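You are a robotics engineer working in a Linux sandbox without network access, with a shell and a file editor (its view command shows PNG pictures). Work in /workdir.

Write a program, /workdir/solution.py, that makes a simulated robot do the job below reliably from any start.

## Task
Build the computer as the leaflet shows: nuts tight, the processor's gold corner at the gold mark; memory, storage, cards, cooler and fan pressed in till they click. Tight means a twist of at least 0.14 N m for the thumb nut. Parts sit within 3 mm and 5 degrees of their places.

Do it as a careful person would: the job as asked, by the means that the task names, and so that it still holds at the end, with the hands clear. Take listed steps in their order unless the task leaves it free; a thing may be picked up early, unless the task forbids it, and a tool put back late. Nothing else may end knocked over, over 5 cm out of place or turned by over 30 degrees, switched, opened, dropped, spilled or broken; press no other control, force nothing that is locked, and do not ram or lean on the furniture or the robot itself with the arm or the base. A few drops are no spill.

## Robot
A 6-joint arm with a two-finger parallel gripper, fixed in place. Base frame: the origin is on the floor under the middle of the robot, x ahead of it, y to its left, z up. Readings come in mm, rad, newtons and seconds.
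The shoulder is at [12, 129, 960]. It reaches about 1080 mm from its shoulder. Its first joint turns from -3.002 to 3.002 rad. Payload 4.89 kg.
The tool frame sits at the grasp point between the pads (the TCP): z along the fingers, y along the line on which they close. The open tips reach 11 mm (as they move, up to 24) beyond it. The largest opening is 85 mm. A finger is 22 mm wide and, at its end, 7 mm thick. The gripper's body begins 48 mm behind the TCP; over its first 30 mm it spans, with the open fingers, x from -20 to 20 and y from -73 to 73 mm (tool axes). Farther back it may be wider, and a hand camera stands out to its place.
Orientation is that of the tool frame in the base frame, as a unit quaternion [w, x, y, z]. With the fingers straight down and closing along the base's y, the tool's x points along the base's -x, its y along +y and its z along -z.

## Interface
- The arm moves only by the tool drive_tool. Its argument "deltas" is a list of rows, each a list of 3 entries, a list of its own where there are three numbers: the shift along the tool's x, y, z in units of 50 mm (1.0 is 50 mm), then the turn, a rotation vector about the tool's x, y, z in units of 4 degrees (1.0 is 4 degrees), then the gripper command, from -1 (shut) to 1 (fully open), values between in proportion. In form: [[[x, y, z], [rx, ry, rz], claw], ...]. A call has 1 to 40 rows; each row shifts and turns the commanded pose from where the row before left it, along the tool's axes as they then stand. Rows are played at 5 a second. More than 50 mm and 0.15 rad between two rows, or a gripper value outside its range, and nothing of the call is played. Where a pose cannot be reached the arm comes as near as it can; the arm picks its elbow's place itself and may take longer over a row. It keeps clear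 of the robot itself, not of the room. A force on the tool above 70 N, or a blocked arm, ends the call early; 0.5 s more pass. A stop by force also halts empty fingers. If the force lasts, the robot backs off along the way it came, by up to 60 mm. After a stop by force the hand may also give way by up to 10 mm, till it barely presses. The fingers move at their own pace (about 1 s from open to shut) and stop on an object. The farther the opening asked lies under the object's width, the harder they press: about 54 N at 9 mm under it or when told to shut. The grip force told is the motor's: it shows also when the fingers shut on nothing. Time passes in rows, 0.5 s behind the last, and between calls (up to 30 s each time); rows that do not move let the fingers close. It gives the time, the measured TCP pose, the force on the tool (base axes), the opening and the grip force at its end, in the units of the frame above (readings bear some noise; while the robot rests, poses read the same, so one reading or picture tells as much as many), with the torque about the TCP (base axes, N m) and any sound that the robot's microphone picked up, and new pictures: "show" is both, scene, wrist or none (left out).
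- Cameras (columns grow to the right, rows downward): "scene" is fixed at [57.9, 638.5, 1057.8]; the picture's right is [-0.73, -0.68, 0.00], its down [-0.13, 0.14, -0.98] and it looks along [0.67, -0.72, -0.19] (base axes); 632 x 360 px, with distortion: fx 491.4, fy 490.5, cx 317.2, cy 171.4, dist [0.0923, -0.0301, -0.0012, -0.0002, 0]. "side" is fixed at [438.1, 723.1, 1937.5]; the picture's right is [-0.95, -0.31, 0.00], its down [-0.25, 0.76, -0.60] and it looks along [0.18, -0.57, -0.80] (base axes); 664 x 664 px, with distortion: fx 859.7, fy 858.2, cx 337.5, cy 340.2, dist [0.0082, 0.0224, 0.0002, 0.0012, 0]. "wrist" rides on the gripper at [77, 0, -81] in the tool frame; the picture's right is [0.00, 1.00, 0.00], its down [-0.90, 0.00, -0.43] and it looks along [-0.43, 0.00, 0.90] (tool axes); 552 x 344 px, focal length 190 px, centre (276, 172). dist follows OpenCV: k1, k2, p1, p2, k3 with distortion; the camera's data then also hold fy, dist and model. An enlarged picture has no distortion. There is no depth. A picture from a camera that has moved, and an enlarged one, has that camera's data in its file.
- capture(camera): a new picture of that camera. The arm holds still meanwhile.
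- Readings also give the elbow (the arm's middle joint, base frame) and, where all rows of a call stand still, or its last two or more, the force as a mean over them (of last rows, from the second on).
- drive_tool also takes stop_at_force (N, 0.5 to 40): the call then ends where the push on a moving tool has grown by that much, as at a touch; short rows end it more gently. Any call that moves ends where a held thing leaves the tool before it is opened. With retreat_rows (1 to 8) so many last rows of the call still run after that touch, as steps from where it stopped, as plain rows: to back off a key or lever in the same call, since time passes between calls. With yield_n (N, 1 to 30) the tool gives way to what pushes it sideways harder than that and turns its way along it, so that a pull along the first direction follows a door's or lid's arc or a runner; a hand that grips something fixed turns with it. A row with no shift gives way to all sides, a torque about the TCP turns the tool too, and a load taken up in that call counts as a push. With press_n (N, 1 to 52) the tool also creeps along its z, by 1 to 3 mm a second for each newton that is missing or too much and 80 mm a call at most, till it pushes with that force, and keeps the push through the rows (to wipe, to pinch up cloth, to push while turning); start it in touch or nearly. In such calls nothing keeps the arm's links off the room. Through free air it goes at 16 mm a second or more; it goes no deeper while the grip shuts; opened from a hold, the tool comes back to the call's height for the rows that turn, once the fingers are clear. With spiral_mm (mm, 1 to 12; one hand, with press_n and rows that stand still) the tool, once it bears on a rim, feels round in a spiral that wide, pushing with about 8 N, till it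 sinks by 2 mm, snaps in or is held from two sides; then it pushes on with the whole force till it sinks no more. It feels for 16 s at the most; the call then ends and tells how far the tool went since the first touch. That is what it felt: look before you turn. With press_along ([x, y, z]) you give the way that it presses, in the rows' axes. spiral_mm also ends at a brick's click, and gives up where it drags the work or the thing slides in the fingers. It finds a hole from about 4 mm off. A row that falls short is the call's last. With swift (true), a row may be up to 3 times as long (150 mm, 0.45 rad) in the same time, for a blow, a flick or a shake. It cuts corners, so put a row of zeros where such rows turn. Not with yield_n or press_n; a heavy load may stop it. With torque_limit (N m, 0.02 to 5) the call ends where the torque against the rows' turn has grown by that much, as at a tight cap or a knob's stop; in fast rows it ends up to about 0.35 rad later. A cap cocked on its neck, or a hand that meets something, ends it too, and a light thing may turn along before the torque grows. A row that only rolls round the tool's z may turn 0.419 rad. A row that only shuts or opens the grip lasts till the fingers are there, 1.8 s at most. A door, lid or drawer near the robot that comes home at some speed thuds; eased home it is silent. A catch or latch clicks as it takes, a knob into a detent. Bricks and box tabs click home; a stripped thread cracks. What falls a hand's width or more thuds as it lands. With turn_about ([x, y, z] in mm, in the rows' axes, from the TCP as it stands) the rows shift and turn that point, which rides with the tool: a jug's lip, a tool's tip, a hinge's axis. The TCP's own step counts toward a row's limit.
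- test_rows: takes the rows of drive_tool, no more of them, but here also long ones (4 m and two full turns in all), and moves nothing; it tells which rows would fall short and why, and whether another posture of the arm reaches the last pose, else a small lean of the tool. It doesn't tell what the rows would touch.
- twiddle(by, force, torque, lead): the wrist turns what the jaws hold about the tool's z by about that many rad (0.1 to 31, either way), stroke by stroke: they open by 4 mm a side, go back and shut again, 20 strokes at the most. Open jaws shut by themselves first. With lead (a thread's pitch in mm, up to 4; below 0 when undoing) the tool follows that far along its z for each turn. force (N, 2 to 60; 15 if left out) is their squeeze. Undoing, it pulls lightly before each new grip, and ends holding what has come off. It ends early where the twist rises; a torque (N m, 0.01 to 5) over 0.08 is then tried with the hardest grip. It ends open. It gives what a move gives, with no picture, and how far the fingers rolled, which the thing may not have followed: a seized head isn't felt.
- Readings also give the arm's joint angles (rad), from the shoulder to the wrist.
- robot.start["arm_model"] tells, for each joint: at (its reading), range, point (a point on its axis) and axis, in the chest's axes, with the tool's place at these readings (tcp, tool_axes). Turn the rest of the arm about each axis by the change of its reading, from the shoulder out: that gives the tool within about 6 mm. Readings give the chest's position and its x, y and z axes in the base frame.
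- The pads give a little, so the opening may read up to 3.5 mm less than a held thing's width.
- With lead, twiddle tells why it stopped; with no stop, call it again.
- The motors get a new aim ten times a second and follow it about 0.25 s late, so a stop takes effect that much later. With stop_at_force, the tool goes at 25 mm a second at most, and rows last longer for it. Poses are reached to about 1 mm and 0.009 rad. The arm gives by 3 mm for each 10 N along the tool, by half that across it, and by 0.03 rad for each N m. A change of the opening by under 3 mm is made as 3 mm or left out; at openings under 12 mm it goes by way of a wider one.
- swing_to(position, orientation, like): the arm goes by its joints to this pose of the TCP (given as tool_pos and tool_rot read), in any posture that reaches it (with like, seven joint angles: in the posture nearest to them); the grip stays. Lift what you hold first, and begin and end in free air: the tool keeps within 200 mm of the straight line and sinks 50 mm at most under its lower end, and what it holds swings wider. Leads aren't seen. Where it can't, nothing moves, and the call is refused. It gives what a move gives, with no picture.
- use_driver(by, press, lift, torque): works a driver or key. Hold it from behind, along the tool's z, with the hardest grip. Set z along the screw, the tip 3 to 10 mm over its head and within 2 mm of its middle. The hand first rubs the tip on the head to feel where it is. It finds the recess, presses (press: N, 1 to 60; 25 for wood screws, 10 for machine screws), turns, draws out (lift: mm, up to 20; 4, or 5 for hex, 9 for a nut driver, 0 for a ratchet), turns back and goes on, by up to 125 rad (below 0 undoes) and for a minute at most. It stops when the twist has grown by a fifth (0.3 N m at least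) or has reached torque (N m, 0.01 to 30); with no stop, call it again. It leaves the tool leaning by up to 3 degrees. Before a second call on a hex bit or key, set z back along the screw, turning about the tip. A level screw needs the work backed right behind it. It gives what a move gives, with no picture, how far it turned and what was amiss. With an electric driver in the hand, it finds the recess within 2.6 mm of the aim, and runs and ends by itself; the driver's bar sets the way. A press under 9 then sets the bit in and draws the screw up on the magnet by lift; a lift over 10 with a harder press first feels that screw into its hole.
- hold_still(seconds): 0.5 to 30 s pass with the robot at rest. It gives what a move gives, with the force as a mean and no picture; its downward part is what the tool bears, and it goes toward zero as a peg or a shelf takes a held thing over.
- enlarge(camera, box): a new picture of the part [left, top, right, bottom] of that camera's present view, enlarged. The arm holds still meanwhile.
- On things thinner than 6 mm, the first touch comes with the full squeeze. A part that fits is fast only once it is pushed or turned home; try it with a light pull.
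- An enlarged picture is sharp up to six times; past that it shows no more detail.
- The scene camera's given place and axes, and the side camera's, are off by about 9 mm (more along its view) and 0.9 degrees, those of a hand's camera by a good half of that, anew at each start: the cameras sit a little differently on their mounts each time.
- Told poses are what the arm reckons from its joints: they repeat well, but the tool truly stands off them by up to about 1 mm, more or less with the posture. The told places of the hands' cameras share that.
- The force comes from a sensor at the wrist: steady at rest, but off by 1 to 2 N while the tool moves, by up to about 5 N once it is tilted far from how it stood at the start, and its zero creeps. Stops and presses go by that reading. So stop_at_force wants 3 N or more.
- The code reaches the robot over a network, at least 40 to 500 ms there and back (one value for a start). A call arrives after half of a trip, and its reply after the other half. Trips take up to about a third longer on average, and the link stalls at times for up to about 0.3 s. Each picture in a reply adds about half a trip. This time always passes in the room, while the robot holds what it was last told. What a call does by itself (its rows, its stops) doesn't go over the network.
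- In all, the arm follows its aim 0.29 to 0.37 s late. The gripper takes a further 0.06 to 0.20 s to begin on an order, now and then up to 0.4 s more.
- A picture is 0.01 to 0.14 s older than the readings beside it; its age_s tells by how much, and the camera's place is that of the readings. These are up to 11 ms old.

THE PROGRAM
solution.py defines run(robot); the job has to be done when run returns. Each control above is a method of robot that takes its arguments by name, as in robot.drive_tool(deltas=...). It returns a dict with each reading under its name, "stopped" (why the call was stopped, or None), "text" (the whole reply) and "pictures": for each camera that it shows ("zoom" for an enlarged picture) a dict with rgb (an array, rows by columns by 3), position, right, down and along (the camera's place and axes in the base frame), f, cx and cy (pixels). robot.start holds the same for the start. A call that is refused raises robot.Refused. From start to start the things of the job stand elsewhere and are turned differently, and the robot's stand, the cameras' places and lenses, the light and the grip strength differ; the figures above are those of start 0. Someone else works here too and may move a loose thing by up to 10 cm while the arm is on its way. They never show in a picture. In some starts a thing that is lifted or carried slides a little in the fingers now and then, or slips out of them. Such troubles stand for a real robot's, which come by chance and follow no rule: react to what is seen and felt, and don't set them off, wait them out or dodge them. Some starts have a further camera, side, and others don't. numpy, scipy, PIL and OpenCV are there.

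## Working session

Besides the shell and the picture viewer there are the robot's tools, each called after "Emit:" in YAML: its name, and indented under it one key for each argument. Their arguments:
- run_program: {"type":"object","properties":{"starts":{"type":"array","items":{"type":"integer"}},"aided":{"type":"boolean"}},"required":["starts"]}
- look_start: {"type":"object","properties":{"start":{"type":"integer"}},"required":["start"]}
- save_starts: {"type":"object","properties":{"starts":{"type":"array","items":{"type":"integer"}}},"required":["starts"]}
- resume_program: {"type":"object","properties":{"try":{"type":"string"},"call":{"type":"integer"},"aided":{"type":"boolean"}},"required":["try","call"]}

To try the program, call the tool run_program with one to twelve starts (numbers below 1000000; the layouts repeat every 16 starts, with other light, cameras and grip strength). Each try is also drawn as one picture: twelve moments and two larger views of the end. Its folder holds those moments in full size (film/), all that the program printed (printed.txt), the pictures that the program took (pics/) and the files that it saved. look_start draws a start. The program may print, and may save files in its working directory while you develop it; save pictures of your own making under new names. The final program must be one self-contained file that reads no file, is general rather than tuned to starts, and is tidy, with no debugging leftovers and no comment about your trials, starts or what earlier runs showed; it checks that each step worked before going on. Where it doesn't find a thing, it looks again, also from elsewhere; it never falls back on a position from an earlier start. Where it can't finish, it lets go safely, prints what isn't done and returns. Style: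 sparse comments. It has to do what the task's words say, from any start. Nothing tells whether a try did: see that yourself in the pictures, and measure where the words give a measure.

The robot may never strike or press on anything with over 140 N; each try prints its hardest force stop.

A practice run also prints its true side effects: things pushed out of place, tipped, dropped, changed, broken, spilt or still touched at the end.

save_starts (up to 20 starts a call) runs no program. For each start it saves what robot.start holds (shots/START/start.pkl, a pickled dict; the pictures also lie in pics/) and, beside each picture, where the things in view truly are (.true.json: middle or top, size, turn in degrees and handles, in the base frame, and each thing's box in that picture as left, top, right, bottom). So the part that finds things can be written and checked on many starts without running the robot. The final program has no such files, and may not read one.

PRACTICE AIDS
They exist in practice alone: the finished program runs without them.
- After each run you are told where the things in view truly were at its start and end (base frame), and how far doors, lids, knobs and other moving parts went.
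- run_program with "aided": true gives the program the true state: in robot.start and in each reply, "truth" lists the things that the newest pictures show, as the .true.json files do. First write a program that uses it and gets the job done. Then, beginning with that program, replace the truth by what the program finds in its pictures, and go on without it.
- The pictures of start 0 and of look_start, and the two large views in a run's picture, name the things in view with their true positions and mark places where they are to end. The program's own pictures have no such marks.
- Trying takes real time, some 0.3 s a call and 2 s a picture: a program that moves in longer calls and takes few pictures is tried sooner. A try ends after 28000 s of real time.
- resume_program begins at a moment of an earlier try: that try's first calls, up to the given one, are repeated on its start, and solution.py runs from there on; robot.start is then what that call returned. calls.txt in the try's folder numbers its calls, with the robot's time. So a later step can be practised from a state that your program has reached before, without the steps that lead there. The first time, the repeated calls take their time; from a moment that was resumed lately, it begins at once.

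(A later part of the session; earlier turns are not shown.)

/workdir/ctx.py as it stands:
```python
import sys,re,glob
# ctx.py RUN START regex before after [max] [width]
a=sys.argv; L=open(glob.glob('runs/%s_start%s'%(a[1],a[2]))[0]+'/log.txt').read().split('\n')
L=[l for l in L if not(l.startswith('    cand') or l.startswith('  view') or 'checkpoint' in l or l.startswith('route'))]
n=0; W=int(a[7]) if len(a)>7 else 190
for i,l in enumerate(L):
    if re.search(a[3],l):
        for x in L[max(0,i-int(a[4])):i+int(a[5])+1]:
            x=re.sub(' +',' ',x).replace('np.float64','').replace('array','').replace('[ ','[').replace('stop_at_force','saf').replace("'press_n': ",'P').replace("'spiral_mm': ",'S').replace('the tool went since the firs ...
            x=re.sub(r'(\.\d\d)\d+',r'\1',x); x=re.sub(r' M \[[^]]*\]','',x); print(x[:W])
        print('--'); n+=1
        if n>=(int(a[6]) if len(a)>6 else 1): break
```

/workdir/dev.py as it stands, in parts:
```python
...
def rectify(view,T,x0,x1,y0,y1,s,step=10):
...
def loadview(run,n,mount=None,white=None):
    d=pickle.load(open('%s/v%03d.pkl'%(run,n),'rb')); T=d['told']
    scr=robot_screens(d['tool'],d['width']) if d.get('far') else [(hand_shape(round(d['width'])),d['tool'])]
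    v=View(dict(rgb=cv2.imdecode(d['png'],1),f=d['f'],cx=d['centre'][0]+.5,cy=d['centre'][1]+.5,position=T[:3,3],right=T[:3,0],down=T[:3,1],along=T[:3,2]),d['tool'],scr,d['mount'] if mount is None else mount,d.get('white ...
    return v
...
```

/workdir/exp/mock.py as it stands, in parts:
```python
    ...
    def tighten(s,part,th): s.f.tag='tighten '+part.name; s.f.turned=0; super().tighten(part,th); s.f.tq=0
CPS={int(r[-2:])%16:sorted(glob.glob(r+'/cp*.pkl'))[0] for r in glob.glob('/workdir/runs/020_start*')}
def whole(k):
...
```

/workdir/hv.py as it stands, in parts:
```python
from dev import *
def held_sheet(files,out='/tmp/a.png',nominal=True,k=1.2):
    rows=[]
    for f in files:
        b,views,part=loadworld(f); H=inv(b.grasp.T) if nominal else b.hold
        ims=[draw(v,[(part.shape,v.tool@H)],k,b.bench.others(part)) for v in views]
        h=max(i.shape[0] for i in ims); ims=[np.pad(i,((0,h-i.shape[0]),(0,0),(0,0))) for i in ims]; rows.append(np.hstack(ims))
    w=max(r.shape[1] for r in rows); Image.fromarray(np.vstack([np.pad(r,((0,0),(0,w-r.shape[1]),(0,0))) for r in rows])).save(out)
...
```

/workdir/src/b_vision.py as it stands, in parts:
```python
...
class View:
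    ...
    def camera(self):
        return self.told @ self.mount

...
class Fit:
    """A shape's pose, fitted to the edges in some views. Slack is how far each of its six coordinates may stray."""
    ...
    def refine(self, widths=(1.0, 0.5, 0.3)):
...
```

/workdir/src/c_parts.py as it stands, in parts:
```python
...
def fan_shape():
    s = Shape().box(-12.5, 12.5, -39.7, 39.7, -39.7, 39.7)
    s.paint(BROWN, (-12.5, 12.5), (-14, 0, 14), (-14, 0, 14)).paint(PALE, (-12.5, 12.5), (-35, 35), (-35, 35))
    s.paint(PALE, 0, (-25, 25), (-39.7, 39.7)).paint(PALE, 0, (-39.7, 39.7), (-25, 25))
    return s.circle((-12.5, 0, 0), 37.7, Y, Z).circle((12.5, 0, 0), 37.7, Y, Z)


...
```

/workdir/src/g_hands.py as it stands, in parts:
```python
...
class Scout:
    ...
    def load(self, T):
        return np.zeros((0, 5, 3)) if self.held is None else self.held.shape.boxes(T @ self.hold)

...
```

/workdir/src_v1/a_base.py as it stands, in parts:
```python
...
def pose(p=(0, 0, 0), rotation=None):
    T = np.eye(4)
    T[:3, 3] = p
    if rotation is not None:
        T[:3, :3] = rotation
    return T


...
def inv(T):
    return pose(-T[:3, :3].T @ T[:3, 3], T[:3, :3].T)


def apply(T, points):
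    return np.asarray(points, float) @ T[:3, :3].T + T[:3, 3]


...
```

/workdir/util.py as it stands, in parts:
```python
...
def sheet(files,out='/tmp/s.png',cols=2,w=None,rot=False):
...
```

```bash
cd /workdir; python3 ctx.py 022 47 "^START fan" 0 75 1 200
```

```text
START fan
PLAN fan (([-2, 0, 22], [0.5, 0.0, -0.9], 'y'), 0) 5.5 True
 #1090 1989.3 n23 at [678. 327.4 801.9] e [1.9 0.4 -0.9] [-2 3 -2] F [-0.6 0.9 -2.5] w 85.1 g 0 
 #1091 1990.5 n2 at [676.3 326.7 803.3] e [0.2 -0.3 0.5] [-1 2 -2] F [-1. 1.4 -2.9] w 85.1 g 0 
confirm fan [-0.28 -0.28 0.04 0. 0. -0. ] sup 0.77 q 0.73 337
 #1093 1994.6 n15 at [666.5 271.1 770.2] e [-0.3 -0. -0.1] [-1 2 0] F [-0.5 0.8 -2.1] w 85.1 g 0 {'saf': 5} 
confirm fan [0.16 0.68 0.12 0. 0. 0. ] sup 0.73 q 0.68 337
 #1095 1997.3 n7 at [663.1 245.8 755.4] e [0.5 -0.4 -0. ] [-1 2 -1] F [-1.1 0.8 -2. ] w 85.1 g 0 {'saf': 5} 
 #1096 1999.1 n2 at [663. 245.9 755.6] e [0.4 -0.3 0.2] [0 -4 -1] F [-0.6 1. -1.6] w 80.0 g 56 
 #1097 2000.7 n4 at [662.2 245.7 775.3] e [-0.4 -0.5 -0.1] [1 -4 -2] F [-0.9 0.9 -3. ] w 80.0 g 56 
 #1098 2009.6 n40 at [754.1 -126.8 981.6] e [-0.5 -0.4 -0.6] [3 -3 2] F [2.6 -0.6 0.1] w 80.0 g 55 
 #1099 2011.2 n4 at [754.4 -127. 919.2] e [-0.2 -0.6 -0.2] [3 -3 2] F [1.8 -0.6 0.2] w 80.0 g 56 
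base cooler [-0.6 -1.5 -0.5 0. -0.2 2.2] sup 0.70 407
register [1.3 -2.4 0.7 0.4 -0.6 -0.1] sup 0.80 494
held fan [-0.9 0.2 0.2 0.6 -4.1 -3.5] [-1.2 0.1 0.4 -0.1 -0.6 -3.5] sup 0.64 0.67 gain 0.00 [319, 268] 
 #1102 2013.8 n4 at [753.5 -126.7 907.9] e [0.3 -0.1 0. ] [-5 1 -3] F [2.1 -0.5 -0.3] w 80.0 g 56 {'saf': 5} 
 #1103 2015.2 n3 at [753. -120.5 906.3] e [-0.2 0.1 -0.6] [-5 1 -3] F [1.9 0.2 -0.4] w 80.0 g 57 
 #1104 2018.3 n12 at [753.2 -120.2 868.6] e [-0. 0.4 5.2] [-2 1 -1] F [2.2 -0.4 1.5] w 80.0 g 56 {'saf': 5} stopped in row 12: touch
TOUCH fan height 1.2
 #1105 2019.9 n4 at [753.2 -120.3 868.6] e [-0. -0.5 -0.1] [1 1 -1] F [1.3 -1.2 12.5] w 80.0 g 56 {P13.6} 
REGRIP ([-2, 0, 22], [0.5, 0.0, -0.9], 'y') ([0, 0, 22], [0.0, 0.0, -1.0], 'y')
 #1106 2021.3 n3 at [753.2 -120.2 868.6] e [0. 1. 0.] [-3 -1 3] F [2.3 -0.7 1.2] w 80.0 g 56 {P1.0} 
 #1107 2022.7 n2 at [753.2 -120.2 868.7] e [0. 0. 0.1] [0 0 0] F [2.2 -0.4 1.3] w 83.5 g 0 
 #1108 2024.5 n5 at [752.9 -115.4 869.3] e [-0.1 0.4 -0. ] [-4 1 -4] F [1.1 -0.1 0.4] w 83.5 g 0 
 #1109 2026.1 n2 at [752.9 -115.3 869.7] e [0. 0.1 0.4] [0 0 0] F [1.1 -0.1 0.7] w 80.0 g 55 
 #1110 2027.9 n5 at [753. -115.4 869.7] e [0.1 0. 0.4] [0 0 0] F [-2.5 1.2 17. ] w 80.0 g 55 {P20.4} 
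 #1111 2029.7 n5 at [753. -115.4 869.6] e [0.5 -0.2 -0.1] [0 0 0] F [-6.2 2.3 35. ] w 80.0 g 56 {P35.4} 
 #1112 2031.2 n4 at [753.1 -115.6 867.2] e [1.2 -0.5 -2.4] [-6 -6 1] F [-5.2 2.3 47.7] w 80.0 g 57 {P52.0} 
 #1113 2032.4 n2 at [753. -115.8 865.4] e [0.8 -0.6 -1.8] [0 -3 1] F [-1.3 0.9 47.3] w 80.0 g 56 {P52.0} 
 #1114 2035.0 n9 at [752.9 -115.8 865.4] e [0.2 -0.2 0. ] [3 0 0] F [6.4 -0.9 8.3] w 80.0 g 55 {P1.4} 
 #1115 2036.4 n3 at [752.9 -115.8 865.4] e [-0.8 0.1 0. ] [0 0 0] F [4.1 -1.2 1.6] w 80.0 g 55 {P1.4} 
RESULT fan caught 0 height -3.1
 #1116 2038.6 n7 at [752.6 -115.4 908.6] e [-0.3 0.4 -1.4] [6 11 0] F [1.2 -0.8 -0.8] w 80.0 g 54 
 #1117 2039.8 n2 at [753.8 -122.1 920.7] e [-0.8 0. 0.3] [3 3 -3] F [1.2 0.1 -0.6] w 80.0 g 55 
base cooler [0.4 -0.3 0.1 -0.1 0.1 0.8] sup 0.57 284
register [2.3 -1.3 0.7 0.5 -0.6 -0.1] sup 0.79 494
held fan [-0. -0.1 -1.6 -6.3 -15.1 -1.9] [0.1 -0.1 -2.9 -5.6 -8.6 0.1] sup 0.60 0.69 gain 0.26 [326, 252] SLID
 #1120 2042.0 n2 at [754.2 -123.1 917.2] e [0.1 -0.2 0. ] [1 -2 1] F [1. 0.1 -0.6] w 80.0 g 54 
base cooler [-1.2 -1.7 -0.9 -0.1 -0.2 1.9] sup 0.72 282
register [1.5 -2.9 0.7 0.5 -0.6 -0.1] sup 0.77 494
held fan [-0.4 0. -3. -8.5 -5.1 -2. ] [-0.4 0. -2.9 -8.3 -4.5 -2. ] sup 0.68 0.69 gain 0.00 [326, 251] 
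 #1123 2044.4 n4 at [752.8 -122.3 904.8] e [-0. -0.5 -0.4] [-2 1 2] F [1.2 0.4 -0.5] w 80.0 g 55 {'saf': 5} 
 #1124 2045.8 n3 at [752.6 -115.8 903. ] e [-0.2 0. -1.2] [-2 1 2] F [0.8 -0.3 -0.1] w 80.0 g 54 
 #1125 2047.1 n12 at [752.8 -115.7 899.3] e [-0. 0.1 38.6] [-2 1 2] F [0.9 0.5 -0.9] w 80.0 g 55 {'saf': 5} stopped in row 3: touch
TOUCH fan height 34.6
 #1126 2048.7 n4 at [753. -115.3 880.8] e [0.2 0.5 -18.4] [-1 1 1] F [1.1 0.3 0. ] w 80.0 g 55 {P13.9} 
 #1127 2050.3 n4 at [753.1 -115.7 865.2] e [0.1 -0.4 -15.6] [0 3 0] F [0.6 0.3 4.8] w 80.0 g 55 {P13.9} 
 #1128 2051.8 n3 at [753.1 -115.7 865.2] e [-0. -0. 0.] [0 0 0] F [-0.8 1. 13.6] w 80.0 g 55 {P13.9} 
 #1129 2053.2 n3 at [753.1 -115.7 865.2] e [0.1 -0.1 0. ] [0 0 0] F [-1.7 1.4 18. ] w 80.0 g 56 {P19.9} 
 #1130 2054.7 n4 at [753.1 -115.7 865.1] e [0.3 -0.2 -0.1] [1 -1 0] F [-1.8 3.1 33.4] w 80.0 g 56 {P34.9} 
 #1131 2056.5 n5 at [753.2 -116. 862.7] e [0.5 -0.8 -2.4] [-8 -3 0] F [-6.5 4.3 47.4] w 80.0 g 56 {P51.9} 
 #1132 2057.7 n2 at [753. -115.9 860.8] e [0.9 -0.6 -1.9] [-1 -1 0] F [-2.2 1.4 47.5] w 80.0 g 57 {P51.9} 
 #1133 2060.3 n9 at [752.8 -116. 861. ] e [0.3 -0.4 0.2] [7 -4 3] F [6.8 -0.2 0. ] w 80.0 g 55 {P1.0} 
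RESULT fan caught 0 height -3.7
 #1134 2062.5 n7 at [749.9 -115.6 905.4] e [-2.9 0.4 -0.8] [0 0 0] F [1.2 0.2 -0.4] w 80.0 g 56 
 #1135 2063.8 n2 at [753. -115.5 906.2] e [0.2 0.5 -0. ] [0 0 0] F [0.5 0. -0.3] w 80.0 g 55 
 #1136 2065.0 n2 at [754.3 -122.8 917. ] e [-0.3 0.3 -0.1] [1 4 -2] F [-0.1 0.6 -0.5] w 80.0 g 55 
base cooler [0.7 -0.5 -0.1 -0. -0. 0.4] sup 0.55 288
register [2.1 -1.2 0.6 0.5 -0.7 -0. ] sup 0.77 494
held fan [-0.1 -0.1 -3.4 -8.9 -15.3 -7. ] [0.2 -0.1 -7.6 -9.7 -14.8 3.3] sup 0.47 0.66 gain 0.29 [326, 236] SLID
 #1139 2067.1 n2 at [754.7 -123.7 912.8] e [0.7 -0.4 0.4] [3 4 1] F [1.5 0.5 -0.7] w 80.0 g 55 
base cooler [-1.3 -1.8 -0.3 -0.3 -0.1 1.4] sup 0.71 278
register [1.5 -2.4 0.7 0.4 -0.6 -0.1] sup 0.78 494
held fan [-0.3 0. -7.4 -11. -12.2 -0.3] [-0.4 0. -7.4 -10.9 -11.7 -0.3] sup 0.71 0.74 gain 0.00 [326, 249] 
 #1142 2069.7 n4 at [753.1 -121.9 901.3] e [0.3 -0.2 -0.1] [1 5 3] F [0.9 -0.2 -0.9] w 80.0 g 55 {'saf': 5} 
 #1143 2071.1 n3 at [753.2 -115.7 900.2] e [0.4 -0. -0.2] [1 5 3] F [1.1 -0.4 -0.2] w 80.0 g 55 
 #1144 2073.9 n12 at [753.3 -115.8 864.3] e [0.5 -0.1 7.4] [4 -1 -3] F [1. 0.8 -1. ] w 80.0 g 54 {'saf': 5} stopped in row 11: touch
TOUCH fan height 3.4
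 #1145 2075.6 n4 at [753.5 -115.7 860.9] e [0.6 -0. -3.5] [1 2 0] F [-2. 2.1 10.1] w 80.0 g 55 {P13.8} 
 #1146 2076.8 n2 at [753.5 -115.7 860.9] e [0.4 -0.4 0. ] [0 0 0] F [-2.5 1.8 13. ] w 80.0 g 55 {P13.8} 
 #1147 2078.2 n3 at [753.5 -115.7 860.9] e [0.5 -0.3 0. ] [0 0 0] F [-0.6 2.8 18.7] w 80.0 g 56 {P19.8} 
 #1148 2079.7 n4 at [753.5 -115.8 860.8] e [0.2 -0.5 -0.1] [1 -1 0] F [-2.7 1.6 34.6] w 80.0 g 56 {P34.8} 
 #1149 2081.3 n4 at [753.3 -115.7 858.9] e [0.3 -0.2 -1.9] [-7 -1 -3] F [-5.3 -0.1 47.7] w 80.0 g 56 {P51.8} 
 #1150 2082.5 n2 at [753.3 -115.9 857.1] e [1. -0.2 -1.8] [0 0 0] F [-1.8 1. 47.4] w 80.0 g 56 {P51.8} 
 #1151 2085.1 n9 at [752.4 -115.8 857.2] e [-0.5 -0.2 0.1] [6 -6 3] F [5.9 -1. 7.9] w 80.0 g 56 {P1.0} 
 #1152 2086.5 n3 at [752.5 -115.8 857.1] e [-0.6 0.1 -0.1] [-1 1 0] F [4.4 -1.5 0.7] w 80.0 g 55 {P1.0} 
--
```

```bash
cd /workdir; cat tr.py | head -30; ls runs | sed 's/_start.*//' | uniq -c | tr '\n' ' '; for r in 012 013 014 015 016 017 018 019 020 021; do for d in runs/${r}_start*; do [ -f $d/log.txt ] && awk -v d=$d '/^START fan/{f=1;next} /^START/{f=0} f&&/PLAN fan|snap|pop|RESULT|FAILED|TOUCH/{gsub(/ +/," "); s=s" ; "substr($0,1,30) (match($0,/F \[[^]]*\]/)?substr($0,RSTART,RLENGTH):"") (match($0,/snap|pop/)?substr($0,RSTART,RLENGTH):"")} END{if(s) print d, substr(s,1,330)}' $d/log.txt; done; done
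```

```text
import pickle,glob,sys,re
def seg(run,name):
    L=open(run+'/log.txt').read().split('\n'); out=[];on=False
    for l in L:
        if l.startswith('START'): on=l[6:]==name
        if on: out.append(l)
    return out
def show(run,name,thing=None,W=170,skip=True):
    last=None
    for l in seg(run,name):
        if l.startswith('  view'):
            n=int(l.split()[1])
            if thing:
                t=[x for x in pickle.load(open(run+'/t%03d.pkl'%n,'rb')) if x['name']==thing]
                print(' view',n,' '.join('%s y%d t%d z%s'%([int(c) for c in x['centre']],x['yaw'],x['tilt'],[int(c) for c in x['foot_top_z']]) for x in t))
            else: print(' view',n)
            continue
        if 'cand' in l or l.startswith('route') or 'checkpoint' in l or l.startswith('base'): continue
        l=re.sub(' +',' ',l).replace('np.float64','').replace('array','').replace('[ ','[').replace('stop_at_force','saf').replace("'press_n': ",'P').replace("'spiral_mm': ",'S').replace('the tool went since the first touch','went')
        l=re.sub(r'(\.\d\d)\d+',r'\1',l); l=re.sub(r' M \[[^]]*\]','',l)
        print(l[:W])
if __name__=='__main__':
    a=sys.argv; run=glob.glob('runs/%s_start%s'%(a[1],a[2]))[0]
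    show(run,a[3],a[4] if len(a)>4 and a[4] else None,int(a[5]) if len(a)>5 else 170)
      1 002       1 003       1 004       1 005       1 006      12 007       3 008       1 009       1 010       1 011       1 012       1 013       1 014       1 015       1 016       1 017       1 018       1 019      12 020       1 021      12 022 runs/020_start16  ; PLAN fan (((2, 0, 22), 0, -22) ; FAILED fan Failed('the arm was
runs/020_start17  ; PLAN fan (((-2, 0, 22), 0, 30) ;  #265 578.5 n8 at [856.5 -71.7F [-1.4 -1.5 6.5]pop ; RESULT fan clicks 0 height -7.
runs/020_start18  ; PLAN fan (((2, 0, 22), 0, 0),  ;  #350 823.7 n4 at [ 902.8 -170F [-3.8 2. 23.9]snap ; RESULT fan clicks 1 height -0.
runs/020_start19  ; PLAN fan (((2, 0, 22), 0, -22) ; FAILED fan ValueError('matmul:
runs/020_start20  ; PLAN fan (((2, 0, 22), 0, -30) ; PLAN fan (((2, 0, 22), 0, -30) ; PLAN fan (((2, 0, 22), 0, -30) ; RESULT fan clicks 0 height 38. ;  #333 692.1 n2 at [908.1 -19. F [-1.2 -0.2 -1. ]pop ;  #339 700.5 n4 at [907.2 -22.1F [ 1.7 -2.8 11.4]snap ;  #340 702.0 n3 at [906. -21. 8F [ 2. -4.9 7.5]pop ; RESULT fan clicks 1 height -2.
runs/020_start21  ; PLAN fan (((-2, 0, 22), 0, 30) ; FAILED fan Failed('it was not 
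runs/020_start22  ; PLAN fan (((0, 0, 22), 0, 30), ; PLAN fan (((0, 0, 22), 0, 30), ; PLAN fan (((0, 0, 22), 0, 30), ; RESULT fan clicks 0 height 15. ;  #317 665.9 n2 at [956.2 -62.7F [ 1. -0.3 -2.2]pop ; RESULT fan clicks 0 height 42. ; RESULT fan clicks 0 height 29. ; FAILED fan Failed('it would no
runs/020_start24  ; PLAN fan (((-2, 0, 22), 0, 30) ; RESULT fan clicks 0 height -10
runs/020_start25  ; PLAN fan (((-2, 0, 22), 0, 30) ;  #298 622.4 n4 at [ 857.1 -171F [ 1. 1.1 14.7]snap ; RESULT fan clicks 1 height 0.9
runs/020_start28  ; PLAN fan (((-2, 0, 22), 0, 30) ; FAILED fan Failed('the arm was
runs/020_start29  ; PLAN fan (((2, 0, 22), 0, -30) ; FAILED fan ValueError('matmul:
runs/020_start30  ; PLAN fan (((2, 0, 22), 0, 0),  ; PLAN fan (((2, 0, 22), 0, 0),  ; RESULT fan clicks 0 height 62. ; RESULT fan clicks 0 height 14. ; RESULT fan clicks 0 height 52. ; FAILED fan Failed('it would no
```

```bash
cd /workdir; for s in 36 39 43; do echo "== $s"; awk '/^START fan/{f=1;next} /^START/{f=0} f' runs/022_start$s/log.txt | awk '/^TOUCH/{g++} g==1' | grep -v "view\|route\|checkpoint" | head -24 | sed -e 's/  */ /g' -e 's/np.float64//g' | cut -c1-170; done
```

```text
== 36
TOUCH fan height 33.8
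 #817 1697.5 n4 at [906.5 -23.2 890.5] e [ 0.4 -0.9 -11.3] [ 5 1 -3] F [ 0.4 -2.4 2.7] M [-0.23 0.11 0.23] w 80.0 g 51 {'press_n': 15.0} 
 #818 1699.0 n4 at [906.4 -23. 879.2] e [ -0.1 -0.3 -11.3] [2 1 2] F [-0.1 -2.9 2.9] M [-0.15 0.13 0.27] w 80.0 g 50 {'press_n': 15.0} 
 #819 1700.6 n4 at [906.7 -23.2 870.7] e [ 0.3 -0.6 -8.5] [ 1 -1 0] F [-1.2 -2.5 6.6] M [-0.1 0.14 0.23] w 80.0 g 51 {'press_n': 15.0} 
 #820 1701.9 n3 at [906.6 -23.2 870.5] e [ 0.1 -0.2 -0.2] [0 0 0] F [-0.9 -3.7 13.4] M [-0.07 0.21 0.27] w 80.0 g 50 {'press_n': 15.0} 
REGRIP ([-2, 0, 22], [0.5, 0.0, -0.9], 'y') ([0, 0, 22], [0.0, 0.0, -1.0], 'y')
 #821 1703.2 n3 at [906.3 -23.3 870.8] e [-0.1 1.3 0.3] [-1 -4 -1] F [ 1.6 -2. 2.2] M [-0.11 -0.01 0.2 ] w 80.0 g 50 {'press_n': 2.0} 
 #822 1704.5 n2 at [905.6 -22.4 870.6] e [-0.7 0.9 -0.2] [0 0 0] F [0.6 0.2 1.8] M [-0.18 0.01 0.06] w 83.8 g 0 
 #823 1706.4 n6 at [906.1 -16.8 869.8] e [-0.8 0.8 0.1] [-4 1 -1] F [ 0.5 -0.1 1. ] M [0.05 0.05 0.03] w 83.8 g 0 
 #824 1708.5 n2 at [906.1 -16.8 870. ] e [0. 0. 0.2] [0 0 0] F [0.3 0. 1.2] M [0.04 0.08 0.01] w 81.9 g 51 
 #825 1710.2 n5 at [906.2 -16.9 870. ] e [ 0.1 -0.1 0.2] [3 0 0] F [-2.6 0.5 17. ] M [0.1 0.31 0.03] w 81.9 g 51 {'press_n': 21.0} 
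 #826 1711.9 n5 at [906.2 -17. 869.7] e [ 0.4 -0.2 -0.3] [ 7 -1 0] F [-6.3 0.2 35.8] M [0.36 0.42 0.03] w 81.9 g 51 {'press_n': 36.0} 
 #827 1713.4 n4 at [906.4 -17. 860.2] e [ 1.2 -0.1 -9.5] [ 1 -7 0] F [-4.1 -0.4 39.3] M [0.48 0.33 0.09] w 81.9 g 52 {'press_n': 52.0} 
 #828 1714.9 n4 at [906.5 -17.5 854.1] e [ 0.8 -0.5 -6.1] [-17 0 0] F [ 0.1 0.7 45.1] M [0. 0.54 0. ] w 80.0 g 51 {'press_n': 52.0} heard: snap
 #829 1717.4 n9 at [906.2 -17.4 853.6] e [-0.2 0. -0.5] [1 1 1] F [5.9 0.8 8.8] M [-0.11 -0.14 -0.01] w 80.0 g 49 {'press_n': 2.0} 
 #830 1718.7 n3 at [906.3 -17.4 853.6] e [-0.7 -0.1 0. ] [0 0 0] F [ 3.6 -0.1 3.6] M [-0.08 -0.13 0.01] w 80.0 g 49 {'press_n': 2.0} 
RESULT fan caught 1 height -13.9
 #831 1720.0 n2 at [904.7 -17.1 852.2] e [-1.6 0.3 -1.4] [8 3 0] F [1.7 0.2 1.6] M [-0.01 0.11 0.05] w 85.1 g 0 
 #832 1721.1 n2 at [905.1 -17.1 892.2] e [-1. -0. -1.4] [7 4 0] F [0.5 0.6 0.7] M [-0.03 0.07 0.03] w 85.1 g 0 
base cooler [-0.9 -0.1 0.5 -0.1 -0.5 2. ] sup 0.69 374
register [ 0.1 -0.2 0.9 0.1 -0.2 0.5] sup 0.75 515
INSPECT fan [ -0.1 -0.4 -0.7 -22. -1.3 -2.7] sup 0.75 q 0.52 [294, 118]
== 39
TOUCH fan height 33.0
 #1860 3002.6 n4 at [757.2 -72.6 885.8] e [ -0.1 -0.3 -15.6] [6 0 5] F [-0.5 0. 7.8] M [ 0.23 -0.06 0.14] w 80.0 g 53 {'press_n': 12.6} 
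 #1861 3003.7 n2 at [757.6 -72.6 884.4] e [ 0.4 -0.3 -1.4] [ 3 -2 -2] F [-1. 0.4 8.7] M [ 0.32 -0.12 0.18] w 80.0 g 54 {'press_n': 12.6} 
REGRIP ([-2, 0, 22], [0.5, 0.0, -0.9], 'y') ([0, 0, 22], [0.0, 0.0, -1.0], 'y')
 #1862 3005.1 n3 at [757.5 -72.5 884.1] e [-0.1 0.6 -0.3] [-3 0 1] F [-0.3 -1. -0.3] M [ 0.23 -0.22 0.15] w 80.0 g 53 {'press_n': 1.0} 
 #1863 3006.5 n2 at [757.5 -72.5 884.1] e [0. 0. 0.] [0 0 0] F [-0.5 -0.9 -0.5] M [ 0.06 -0.11 -0.01] w 84.1 g 0 
 #1864 3008.2 n5 at [756.7 -68.8 884.9] e [-0.6 -0.1 0.2] [-3 6 -8] F [ 0. -0.1 -0.2] M [-0.02 -0.01 0.01] w 84.1 g 0 
 #1865 3010.0 n2 at [756.6 -68.9 885.2] e [-0.1 -0.1 0.3] [0 0 0] F [-0. -0.2 0.2] M [-0.05 0.01 0.01] w 80.0 g 53 
 #1866 3011.8 n5 at [757.1 -69. 884.2] e [ 0.4 -0.2 -0.7] [-3 6 3] F [-1.6 0.4 15.2] M [0.02 0.38 0. ] w 80.0 g 54 {'press_n': 19.8} heard: snap
 #1867 3013.4 n4 at [757.1 -69. 884.2] e [ 0.1 -0. 0. ] [ 0 -3 -3] F [ 0.8 -2.1 5.2] M [-0.04 0.15 0.01] w 80.0 g 54 {'press_n': 1.0} 
 #1868 3014.5 n2 at [757.1 -69. 884.2] e [-0.1 0.2 0. ] [0 3 3] F [ 0.4 -0.2 2.3] M [-0.06 0.12 0. ] w 80.0 g 54 {'press_n': 1.0} 
RESULT fan caught 1 height 15.0
 #1869 3016.0 n2 at [757.2 -69. 882.8] e [ 0.1 0. -1.4] [ 4 -10 -3] F [ 0.1 -0.1 0.7] M [-0.03 0.04 0.01] w 85.3 g 0 
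 #1870 3017.1 n2 at [756.5 -68.2 923.4] e [-1.1 0.6 -0.8] [ 4 -10 0] F [ 0.2 -0.4 -0.1] M [0.03 0.02 0.01] w 85.3 g 0 
base cooler [-0.7 -0.6 -0.4 -0. -1.1 0.7] sup 0.71 334
register [ 1.2 -2. 0.6 -0. -0.3 -0. ] sup 0.57 462
INSPECT fan [ -0.2 -0.3 -1.4 -30.1 -3.3 -6.4] sup 0.81 q 0.56 [258, 129]
== 43
TOUCH fan height 33.7
 #641 1242.1 n4 at [ 755.3 -171.7 891.5] e [ 0.2 -0.1 -10.9] [ 1 -6 2] F [-0.8 1.7 1.3] M [-0.35 -0.1 0.01] w 80.0 g 60 {'press_n': 14.9} 
 #642 1243.7 n4 at [ 755. -171.1 879.9] e [ -0.3 -0.3 -11.6] [0 0 0] F [-0.1 0.8 1.7] M [-0.3 -0.08 0.03] w 80.0 g 60 {'press_n': 14.9} 
 #643 1245.2 n4 at [ 755.2 -170.9 871.6] e [ 0.2 -0.7 -8.3] [1 3 4] F [-0.2 -2.8 3.6] M [-0.33 0.05 0.18] w 80.0 g 60 {'press_n': 14.9} 
 #644 1246.6 n3 at [ 755.8 -171.1 868.6] e [ 0.5 -0.5 -3. ] [-1 8 -1] F [-0.4 -1.6 11.6] M [-0.29 0.23 0.21] w 80.0 g 60 {'press_n': 14.9} 
 #645 1247.7 n2 at [ 755.8 -171.1 868.6] e [-0. -0. 0.] [ 0 1 -3] F [ 1.8 -2. 13. ] M [-0.24 0.26 0.17] w 80.0 g 60 {'press_n': 14.9} 
REGRIP ([-2, 0, 22], [0.5, 0.0, -0.9], 'y') ([0, 0, 22], [0.0, 0.0, -1.0], 'y')
 #646 1249.0 n3 at [ 755.4 -171.1 869. ] e [-0.8 1.1 0.4] [ 0 -8 -2] F [ 2.3 -1.9 1. ] M [-0.29 -0.11 0.14] w 80.0 g 60 {'press_n': 1.9} 
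 #647 1250.8 n2 at [ 755.4 -171.2 868.9] e [ 0. -0.1 -0.1] [ 1 2 -2] F [-0.3 0.8 2.4] M [-0.32 -0.06 0. ] w 83.5 g 0 
 #648 1252.8 n6 at [ 756.2 -166.3 870.3] e [0.4 0.2 0.5] [ 4 1 -1] F [-0.3 0.6 0.7] M [-0.09 -0.03 0.01] w 83.5 g 0 
 #649 1254.5 n2 at [ 756.1 -166.4 870.7] e [-0.1 -0.1 0.4] [-1 1 0] F [-0.2 0.6 1.1] M [-0.04 0.03 0.02] w 80.0 g 59 
 #650 1256.2 n5 at [ 756.2 -166.4 870.7] e [ 0. -0.1 0.4] [-1 1 0] F [-3.4 2.1 17.4] M [0.02 0.19 0.02] w 80.0 g 60 {'press_n': 20.7} 
 #651 1258.0 n5 at [ 756.2 -166.4 870.7] e [ 0.4 -0.2 0. ] [0 0 0] F [-5.1 1.5 35.2] M [0.1 0.38 0. ] w 80.0 g 60 {'press_n': 35.7} 
 #652 1259.5 n4 at [ 756. -166.4 868.8] e [ 0.5 -0.1 -1.9] [-6 -9 0] F [-6.3 4.6 48.4] M [-0.05 0.3 -0.03] w 80.0 g 61 {'press_n': 52.0} 
 #653 1260.7 n2 at [ 756.1 -166.6 867. ] e [ 1. -0.8 -1.8] [-3 0 0] F [-5.2 3.2 48.5] M [-0.14 0.28 -0.03] w 80.0 g 61 {'press_n': 52.0} 
 #654 1263.2 n9 at [ 755.4 -166.4 867.1] e [ 0.1 -0.2 0.1] [3 0 3] F [ 5.4 -1.7 1.5] M [-0.27 -0.18 0.14] w 80.0 g 60 {'press_n': 1.7} 
RESULT fan caught 0 height -3.7
 #655 1265.3 n7 at [ 753.1 -166.3 910.2] e [-2.3 0.1 -2.1] [3 3 1] F [ 0.1 -2.2 -0.3] M [-0.15 -0.09 0.01] w 80.0 g 60 
 #656 1266.5 n2 at [ 755.7 -166.3 912.4] e [0.3 0.1 0.1] [6 6 1] F [-1.6 -1.5 0.1] M [-0.08 -0.12 0.01] w 80.0 g 60 
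 #657 1267.6 n2 at [ 755.8 -172.3 922.2] e [-0.1 1. 0.3] [-4 4 -5] F [-0.2 0.9 0.2] M [-0.13 -0.01 0.02] w 80.0 g 60 
base cooler [ 0.2 -1. 0.4 -0.2 0. 0.3] sup 0.74 286
register [-0.1 -0.8 0.5 -0.9 -0.2 -0.2] sup 0.63 552
held fan [-0.3 0.3 -0.1 -5.9 -7.6 4.7] [-0.2 0.2 -2.4 -8.3 4. -4.3] sup 0.46 0.63 gain 0.40 [326, 249] SLID
 #660 1269.5 n2 at [ 755. -174. 918.9] e [ 0. -0.2 -0.1] [ 2 2 -2] F [-0.1 0.6 0.8] M [-0.1 0.01 0.02] w 80.0 g 59 
```

```bash
cd /workdir; cat dev.py | head -70; ls runs/022_start43 | grep -v "^[tv][0-9]" | tr '\n' ' ' | cut -c1-1500; ls *.png 2>/dev/null; ls runs/002_start0/ runs/002_start0/pics 2>/dev/null | head -40
```

```text
import pickle, glob, sys, os, time, json
from PIL import Image, ImageDraw
from util import sheet
def log(*a): pass
def say(*a): pass
def checkpoint(*a): pass
LENSES={}
for f in sorted(glob.glob('/workdir/src/[a-y]_*.py')): exec(compile(open(f).read(),f,'exec'))
np.set_printoptions(precision=2,suppress=True,linewidth=160)
def draw(view,items,k=1,others=(),crop=None):
    im=cv2.resize(view.rgb,None,fx=k,fy=k,interpolation=cv2.INTER_CUBIC); allp=[]
    for i,(s,T) in enumerate(items):
        pts,_=view.outline(s,T,list(others)+[it for j,it in enumerate(items) if j!=i])
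        uv=(view.project(apply(T,pts))+0.5)*k-0.5; allp.append(uv)
        for u in uv: cv2.circle(im,tuple(np.round(u*16).astype(int)),12,[(255,0,255),(0,255,255),(255,255,0)][i%3],-1,cv2.LINE_AA,4)
    if crop is not None and len(np.vstack(allp)):
        a=np.vstack(allp); lo=np.maximum(a.min(0)-crop,0).astype(int); hi=(a.max(0)+crop).astype(int); im=im[lo[1]:hi[1],lo[0]:hi[0]]
    return im
def rectify(view,T,x0,x1,y0,y1,s,step=10):
    xs=x0+(np.arange(int((x1-x0)*s))+.5)/s; ys=y1-(np.arange(int((y1-y0)*s))+.5)/s
    Xg,Yg=np.meshgrid(xs,ys); uv=view.project(apply(T,np.stack([Xg,Yg,0*Xg],-1))).astype(np.float32)
    im=Image.fromarray(cv2.remap(view.rgb,uv,None,cv2.INTER_CUBIC)); d=ImageDraw.Draw(im)
    for x in range(int(np.ceil(x0/step))*step,int(x1)+1,step):
        d.text(((x-x0)*s-6,2),str(x),fill='red')
        for y in range(int(np.ceil(y0/step))*step,int(y1)+1,step): d.rectangle([(x-x0)*s-1,(y1-y)*s-1,(x-x0)*s,(y1-y)*s],fill='red')
    for y in range(int(np.ceil(y0/step))*step,int(y1)+1,step): d.text((2,(y1-y)*s-5),str(y),fill='red')
    return np.array(im)
def tri(obs):
    A=np.zeros((3,3));b=np.zeros(3)
    for v,uv in obs:
        c=v.camera; d=unit(c[:3,:3]@np.r_[(np.array(uv)-v.centre)/v.f,1]); M=np.eye(3)-np.outer(d,d); A+=M; b+=M@c[:3,3]
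    return np.linalg.solve(A,b)
def fitdims(build,P,fits,fixed=(),widths=(1.5,1,.6,.4,.25,.2),prior=3.0):
    """build(P)->Shape; fits: list of Fit (each own pose). Optimises dims and poses."""
    P=dict(P); P0=dict(P); keys=[k for k in P if k not in fixed]
    for w in widths:
      for it in range(2):
        s=build(P); D=[]
        for k in keys:
            for e in (1e-4,-1e-4):
                s2=build({**P,k:P[k]+e})
                if len(s2.points)==len(s.points): break
            D.append(((s2.points-s.points)/e,(s2.bulge-s.bulge)/e))
        n=len(keys); N=n+6*len(fits); H=np.zeros((N,N)); g=np.zeros(N)
        for j,f in enumerate(fits):
            f.shape=s
            for v in f.views:
                eye=apply(inv(f.T),v.camera[:3,3]); side=np.cross(s.tangents,unit(s.points-eye)); side/=np.maximum(np.linalg.norm(side,axis=1),1e-6)[:,None]
                allp=s.points+s.bulge[:,None]*side
                pts,tan=v.outline(s,f.T,f.others)
                if not len(pts): continue
                from scipy.spatial import cKDTree
                idx=cKDTree(np.c_[allp,s.tangents]).query(np.c_[pts,tan])[1]
                uv,nr,sc,off,st=v.edges_near(f.T,pts,tan,3*w+.5)
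                miss=off*sc[:,None]; wt=st/(st+6)*np.exp(-.5*(miss/np.maximum(w,.7*sc)[:,None])**2); b=wt.argmax(1); r=np.arange(len(pts)); miss=miss[r,b]; wt=wt[r,b]/.25
                tc=inv(v.camera)@f.T; loc=apply(tc,pts); own=np.c_[nr,-(nr*loc[:,:2]).sum(1)/loc[:,2]]@tc[:3,:3]
                J=np.zeros((len(pts),N))
                for i,(dp,db) in enumerate(D): J[:,i]=((dp[idx]+db[idx,None]*side[idx])*own).sum(1)
                J[:,n+6*j:n+6*j+6]=np.c_[own,np.cross(pts,own)]
                H+=J.T@(J*wt[:,None]); g+=J.T@(miss*wt)
            sl=slice(n+6*j,n+6*j+6); H[sl,sl]+=np.diag(f.slack**-2); g[sl]-=as_six(inv(f.start)@f.T)/f.slack**2
        H[:n,:n]+=np.eye(n)/prior**2; g[:n]-=np.array([P[k]-P0[k] for k in keys])/prior**2
        d=np.linalg.solve(H,g)
        for i,k in enumerate(keys): P[k]+=d[i]
        for j,f in enumerate(fits): f.T=f.T@nudge(d[n+6*j:n+6*j+6])
    sg=np.sqrt(np.diag(np.linalg.inv(H)))
    print(' '.join('%s=%.2f%s'%(k,P[k],'?' if sg[i]>.3 else '') for i,k in enumerate(keys)))
    for f in fits: f.shape=build(P)
    return P
def B(P,n): return [P[n+k] for k in('x0','x1','y0','y1')]
calls.txt cp026.pkl cp040.pkl cp055.pkl cp062.pkl cp071.pkl cp078.pkl cp088.pkl cp095.pkl cp1044.pkl cp1045.pkl cp1053.pkl cp110.pkl cp117.pkl cp1254.pkl cp126.pkl cp1276.pkl cp133.pkl cp1477.pkl cp1492.pkl cp1495.pkl cp1498.pkl cp1501.pkl cp1509.pkl cp170.pkl cp1712.pkl cp1745.pkl cp177.pkl cp1776.pkl cp1801.pkl cp1832.pkl cp1863.pkl cp1871.pkl cp1884.pkl cp1887.pkl cp1890.pkl cp1893.pkl cp1896.pkl cp1904.pkl cp1914.pkl cp214.pkl cp221.pkl cp259.pkl cp266.pkl cp304.pkl cp312.pkl cp324.pkl cp332.pkl cp343.pkl cp350.pkl cp362.pkl cp369.pkl cp574.pkl cp589.pkl cp592.pkl cp595.pkl cp598.pkl cp601.pkl cp610.pkl cp626.pkl cp633.pkl cp712.pkl cp728.pkl cp791.pkl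 cp818.pkl cp885.pkl cp912.pkl cp968.pkl cp984.pkl f055.pkl f110.pkl f1263.pkl f1269.pkl f1486.pkl f1492.pkl f1721.pkl f1727.pkl f1745.pkl f1752.pkl f1758.pkl f1776.pkl f1783.pkl f1801.pkl f1808.pkl f1814.pkl f1832.pkl f1839.pkl f1845.pkl f1863.pkl f1878.pkl f1884.pkl f583.pkl f589.pkl f805.pkl f811.pkl f899.pkl f905.pkl film film.png h043.pkl h065.pkl h082.pkl h098.pkl h1002.pkl h1016.pkl h1030.pkl h1056.pkl h1106.pkl h1157.pkl h120.pkl h1207.pkl h1279.pkl h1330.pkl h136.pkl h1380.pkl h1430.pkl h1512.pkl h1515.pkl h1565.pkl h1615.pkl h1665.pkl h180.pkl h1907.pkl h224.pkl h269.pkl h315.pkl h335.pkl h353.pkl h372.pkl h423.pkl h474.pkl h526.pkl h614.pkl h637.pkl h659.pkl h662.pkl h679.pkl h701.pkl h715.pkl h731.pkl h745.pkl h759.pkl h773.pkl h793.pkl h821.pkl h824.pkl h838.pkl h851.pkl h867.pkl h887.pkl h915.pkl h929.pkl h943.
runs/002_start0/:
calls.txt
film
film.png
pics
printed.txt
solution.py

runs/002_start0/pics:
000_scene.json
000_scene.png
000_side.json
000_side.png
000_wrist.json
000_wrist.png
004_wrist.json
004_wrist.png
005_zoom.json
005_zoom.png
006_zoom.json
006_zoom.png
007_zoom.json
007_zoom.png
008_zoom.json
008_zoom.png
009_zoom.json
009_zoom.png
```

```bash
cd /workdir; for s in 34 36 38 39 41 42 37 43 44 47; do echo -n "$s: "; awk '/^START fan/{f=1;next} /^START/{f=0} f' runs/022_start$s/log.txt | grep -E "view|TOUCH|INSPECT|RESULT" | awk '{ if($1=="view") printf "%s%s ",$2,($5=="far"?"f":""); else printf "%s ",$1}' | cut -c1-200; echo; done
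```

```text
34: 1272 1274 1279 1280f TOUCH RESULT 1296 1297f INSPECT 

36: 804 806 812 813f TOUCH RESULT 833 834f INSPECT 

38: 964 966 971 977 979 984 985f TOUCH RESULT 1002 1003f INSPECT 

39: 1847 1849 1855 1856f TOUCH RESULT 1871 1872f INSPECT 

41: 767 769 775 776f TOUCH RESULT 793 794f INSPECT 

42: 663 665 670 671f TOUCH RESULT 684 685f INSPECT 

37: 1371 1373 1380 1381f TOUCH RESULT 1398 1399f TOUCH RESULT 1416 1417f TOUCH RESULT 1429 1430f TOUCH RESULT 1445 1451 1453 1455 1460 1461f TOUCH RESULT 1474 1475f TOUCH RESULT 1488 1489f 1491 1492f TOUC

43: 628 630 636 637f TOUCH RESULT 658 659f 661 662f TOUCH RESULT 678 679f TOUCH RESULT 700 701f TOUCH RESULT 715 721 723 725 730 731f TOUCH RESULT 744 745f TOUCH RESULT 758 759f TOUCH RESULT 772 773f TOUC

44: 865 867 873 874f TOUCH RESULT 895 896f 898 899f TOUCH RESULT 916 917f TOUCH RESULT 930 931f TOUCH RESULT 952 959 961 963 969 970f TOUCH RESULT 985 986f TOUCH RESULT 1001 1002f TOUCH RESULT 1015 1016f 

47: 1092 1094 1100 1101f TOUCH RESULT 1118 1119f 1121 1122f TOUCH RESULT 1137 1138f 1140 1141f TOUCH RESULT 1155 1156f 1158 1159f TOUCH RESULT 1173 1179 1181 1183 1188 1189f TOUCH RESULT 1205 1206f 1208 1
```

```bash
cd /workdir; cat util.py; grep -n "def loadview" -A12 dev.py; python3 - <<'E'
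from dev import *
ims=[]
for s,n in ((36,804),(38,977),(39,1847),(41,767),(37,1371),(43,628),(44,865),(47,1092),(36,813),(38,985),(39,1856),(41,776),(37,1381),(43,637),(44,874),(47,1101)):
    d=pickle.load(open('runs/022_start%d/v%03d.pkl'%(s,n),'rb')); im=cv2.imdecode(d['png'],1)
    h,w=im.shape[:2]; im=cv2.resize(im,(400,int(400*h/w)),interpolation=cv2.INTER_AREA); im=cv2.copyMakeBorder(im,0,250-im.shape[0],0,0,cv2.BORDER_CONSTANT)
    cv2.putText(im,str(s),(5,20),0,0.7,(255,0,0),2); ims.append(im)
Image.fromarray(np.vstack([np.hstack(ims[i:i+4]) for i in range(0,16,4)])).save('/tmp/a.png')
E
```

```text
import numpy as np, pickle, cv2, json
from PIL import Image, ImageDraw
def ray(p,u,v):
    if 'dist' in p:
        K=np.array([[p['f'],0,p['cx']],[0,p.get('fy',p['f']),p['cy']],[0,0,1]])
        x,y=cv2.undistortPoints(np.array([[[u,v]]],float),K,np.array(p['dist'],float)).ravel()
    else: x,y=(u-p['cx'])/p['f'],(v-p['cy'])/p['f']
    return x*np.array(p['right'])+y*np.array(p['down'])+np.array(p['along'])
def bp(p,u,v,z):
    d=ray(p,u,v); o=np.array(p['position']); return o+d*(z-o[2])/d[2]
def proj(p,P):
    P=np.asarray(P,float)-np.array(p['position'])
    x,y,z=P@np.array(p['right']),P@np.array(p['down']),P@np.array(p['along'])
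    x,y=x/z,y/z
    if 'dist' in p:
        k1,k2,p1,p2,k3=p['dist']; r2=x*x+y*y; s=1+k1*r2+k2*r2*r2
        x,y=x*s+2*p1*x*y+p2*(r2+2*x*x),y*s+p1*(r2+2*y*y)+2*p2*x*y
    return np.stack([x*p['f']+p['cx'],y*p.get('fy',p['f'])+p['cy']],-1)
def ortho(p,x0,x1,y0,y1,z,s):
    xs=np.arange(x1,x0,-1/s); ys=np.arange(y1,y0,-1/s)
    X,Y=np.meshgrid(xs,ys,indexing='ij')
    uv=proj(p,np.stack([X,Y,np.full_like(X,z)],-1)).astype(np.float32)
    return cv2.remap(p['rgb'],uv[...,0],uv[...,1],cv2.INTER_CUBIC)
def grid(im,x1,y1,s,step=50):
    im=Image.fromarray(im); d=ImageDraw.Draw(im)
    for x in range(int(x1//step*step),int(x1-im.size[1]/s),-step):
        d.line([0,(x1-x)*s,12,(x1-x)*s],fill='yellow'); d.text((14,(x1-x)*s-5),str(x),fill='yellow')
        for y in range(int(y1//step*step),int(y1-im.size[0]/s),-step):
            d.ellipse([(y1-y)*s-1,(x1-x)*s-1,(y1-y)*s+1,(x1-x)*s+1],fill='cyan')
    for y in range(int(y1//step*step),int(y1-im.size[0]/s),-step):
        d.line([(y1-y)*s,0,(y1-y)*s,12],fill='yellow'); d.text(((y1-y)*s-10,14),str(y),fill='yellow')
    return im
def sheet(files,out='/tmp/s.png',cols=2,w=None,rot=False):
    ims=[Image.open(f).convert('RGB') if isinstance(f,str) else (Image.fromarray(f) if isinstance(f,np.ndarray) else f) for f in files]
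    if rot: ims=[i.rotate(180) for i in ims]
    w=w or ims[0].size[0]
    ims=[i.resize((w,int(i.size[1]*w/i.size[0])),Image.LANCZOS) for i in ims]
    h=max(i.size[1] for i in ims)
    W=Image.new('RGB',(w*cols,h*((len(ims)+cols-1)//cols)))
    for k,i in enumerate(ims): W.paste(i,((k%cols)*w,(k//cols)*h))
    W.save(out)
79:def loadview(run,n,mount=None,white=None):
80-    d=pickle.load(open('%s/v%03d.pkl'%(run,n),'rb')); T=d['told']
81-    scr=robot_screens(d['tool'],d['width']) if d.get('far') else [(hand_shape(round(d['width'])),d['tool'])]
82-    v=View(dict(rgb=cv2.imdecode(d['png'],1),f=d['f'],cx=d['centre'][0]+.5,cy=d['centre'][1]+.5,position=T[:3,3],right=T[:3,0],down=T[:3,1],along=T[:3,2]),d['tool'],scr,d['mount'] if mount is None else mount,d.get('white',np.ones(3)) if white is None else white); v.n=n
83-    return v
84-class Blank: pass
85-def loadworld(f):
86-    d=pickle.load(open(f,'rb')); run=os.path.dirname(f)
87-    b=Builder.__new__(Builder); b.bench=Bench(); b.arm=Arm.__new__(Arm); b.seats=make_seats(); b.held=b.grasp=b.hold=None
88-    for k,v in d['arm'].items(): setattr(b.arm,k,v)
89-    for n,v in d['parts'].items(): p=b.bench.parts[n]; p.T,p.fixed,p.last,p.racked=v
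90-    if d['leaflet'] is not None: b.bench.scenery=[(leaflet_shape(),d['leaflet'])]
91-    b.scene_known,b.due,b.done=d['scene_known'],d['due'],[s for s in b.seats if s.name in d['done']]
```

View /tmp/a.png

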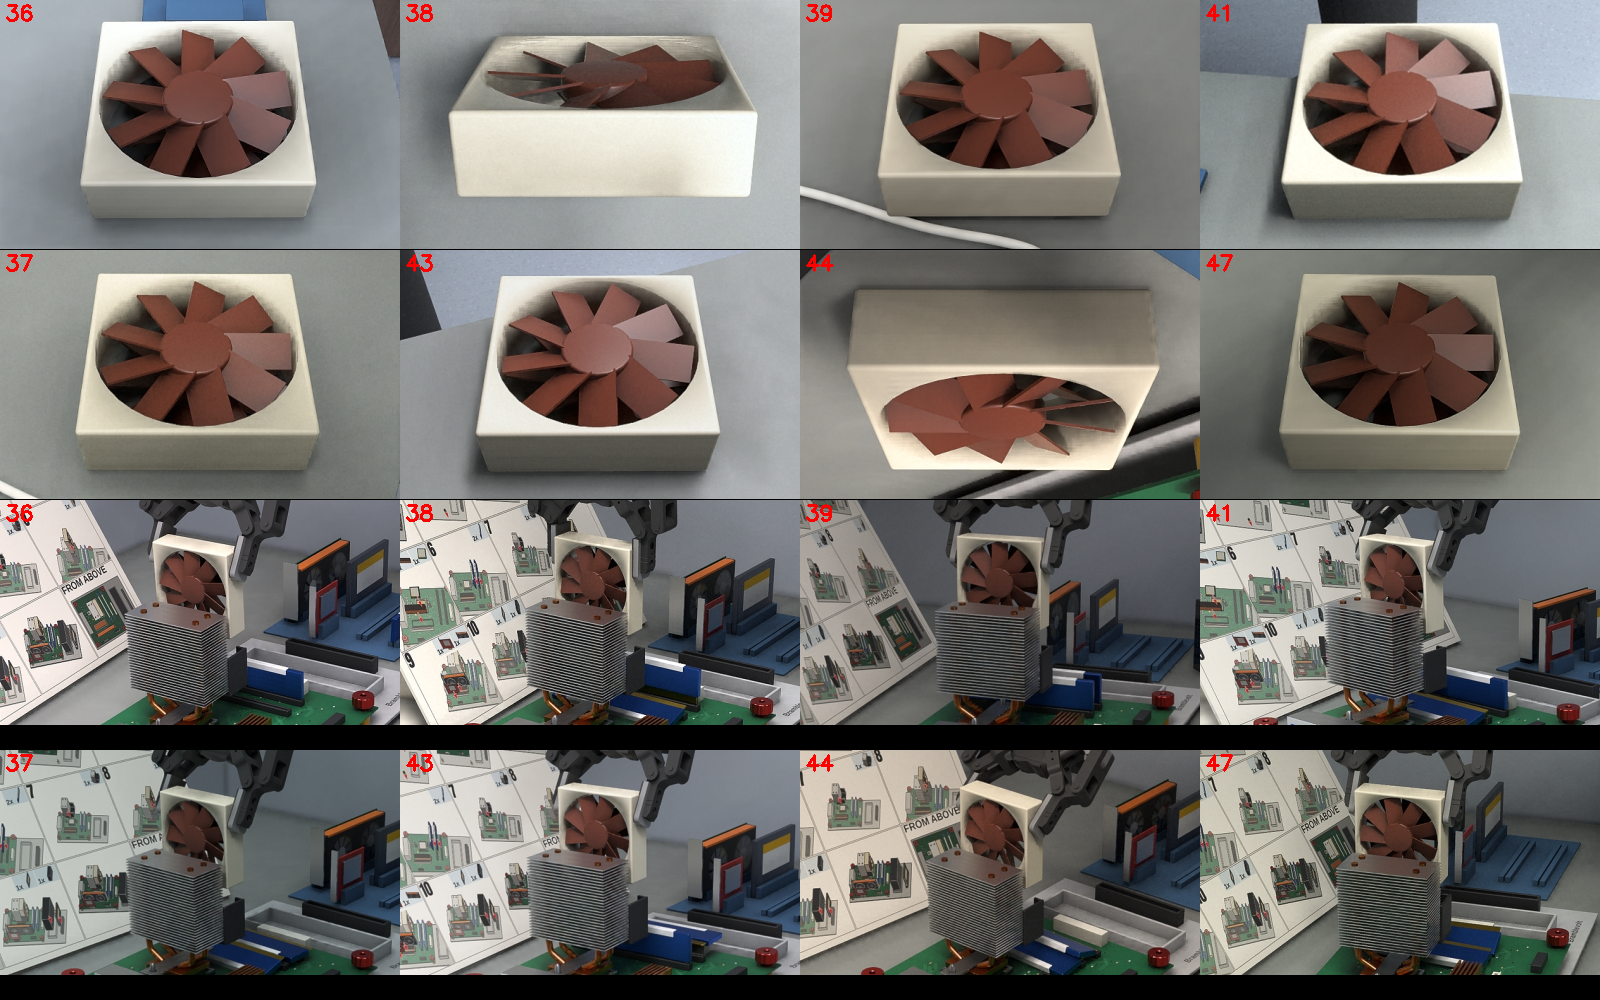

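```bash
cd /workdir; python3 - <<'E'
from dev import *
import re
ims=[]
def state(s,n):
    run='runs/022_start%d'%s
    cps=sorted(glob.glob(run+'/cp*.pkl'),key=lambda f:int(re.findall(r'cp(\d+)',f)[0]))
    cp=[c for c in cps if int(re.findall(r'cp(\d+)',c)[0])>n][0]
    return run,pickle.load(open(cp,'rb'))
data=[]
for s,n in ((36,804),(39,1847),(41,767),(38,964),(37,1371),(43,628),(44,865),(47,1092),(34,1272),(42,663),(38,977),(36,806)):
    run,d=state(s,n); T=d['parts']['fan'][0]; v=loadview(run,n)
    f=Fit(fan_shape(),T,[v],(3,3,3,.01,.01,.03)).refine()
    eye=apply(inv(f.T),v.camera[:3,3]); side=np.sign(eye[0])
    F=f.T@pose((12.5*side,0,0),np.stack([Y*side,Z,X*side],1))
    im=rectify(v,F,-45,45,-45,45,4,100); cv2.putText(im,'%d %+d'%(s,side),(5,20),0,0.7,(255,0,0),2); ims.append(im); data.append((run,n,f.T))
    print(s,n,round(f.support,2),eye.round())
pickle.dump(data,open('/tmp/fans.pkl','wb'))
sheet(ims,'/tmp/a.png',4)
E
```

```text
36 804 0.76 [-167.    1.  137.]
39 1847 0.77 [-155.   -6.  152.]
41 767 0.71 [-151.    2.  134.]
38 964 0.74 [-160.    3.  146.]
37 1371 0.75 [-150.   -5.  136.]
43 628 0.72 [-147.   -0.  133.]
44 865 0.83 [ 89.  -1. 191.]
47 1092 0.76 [-156.   -2.  141.]
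34 1272 0.87 [-73.  -2. 208.]
42 663 0.85 [-75.   2. 199.]
38 977 0.86 [-74.   3. 208.]
36 806 0.71 [-134.    0.   81.]
```

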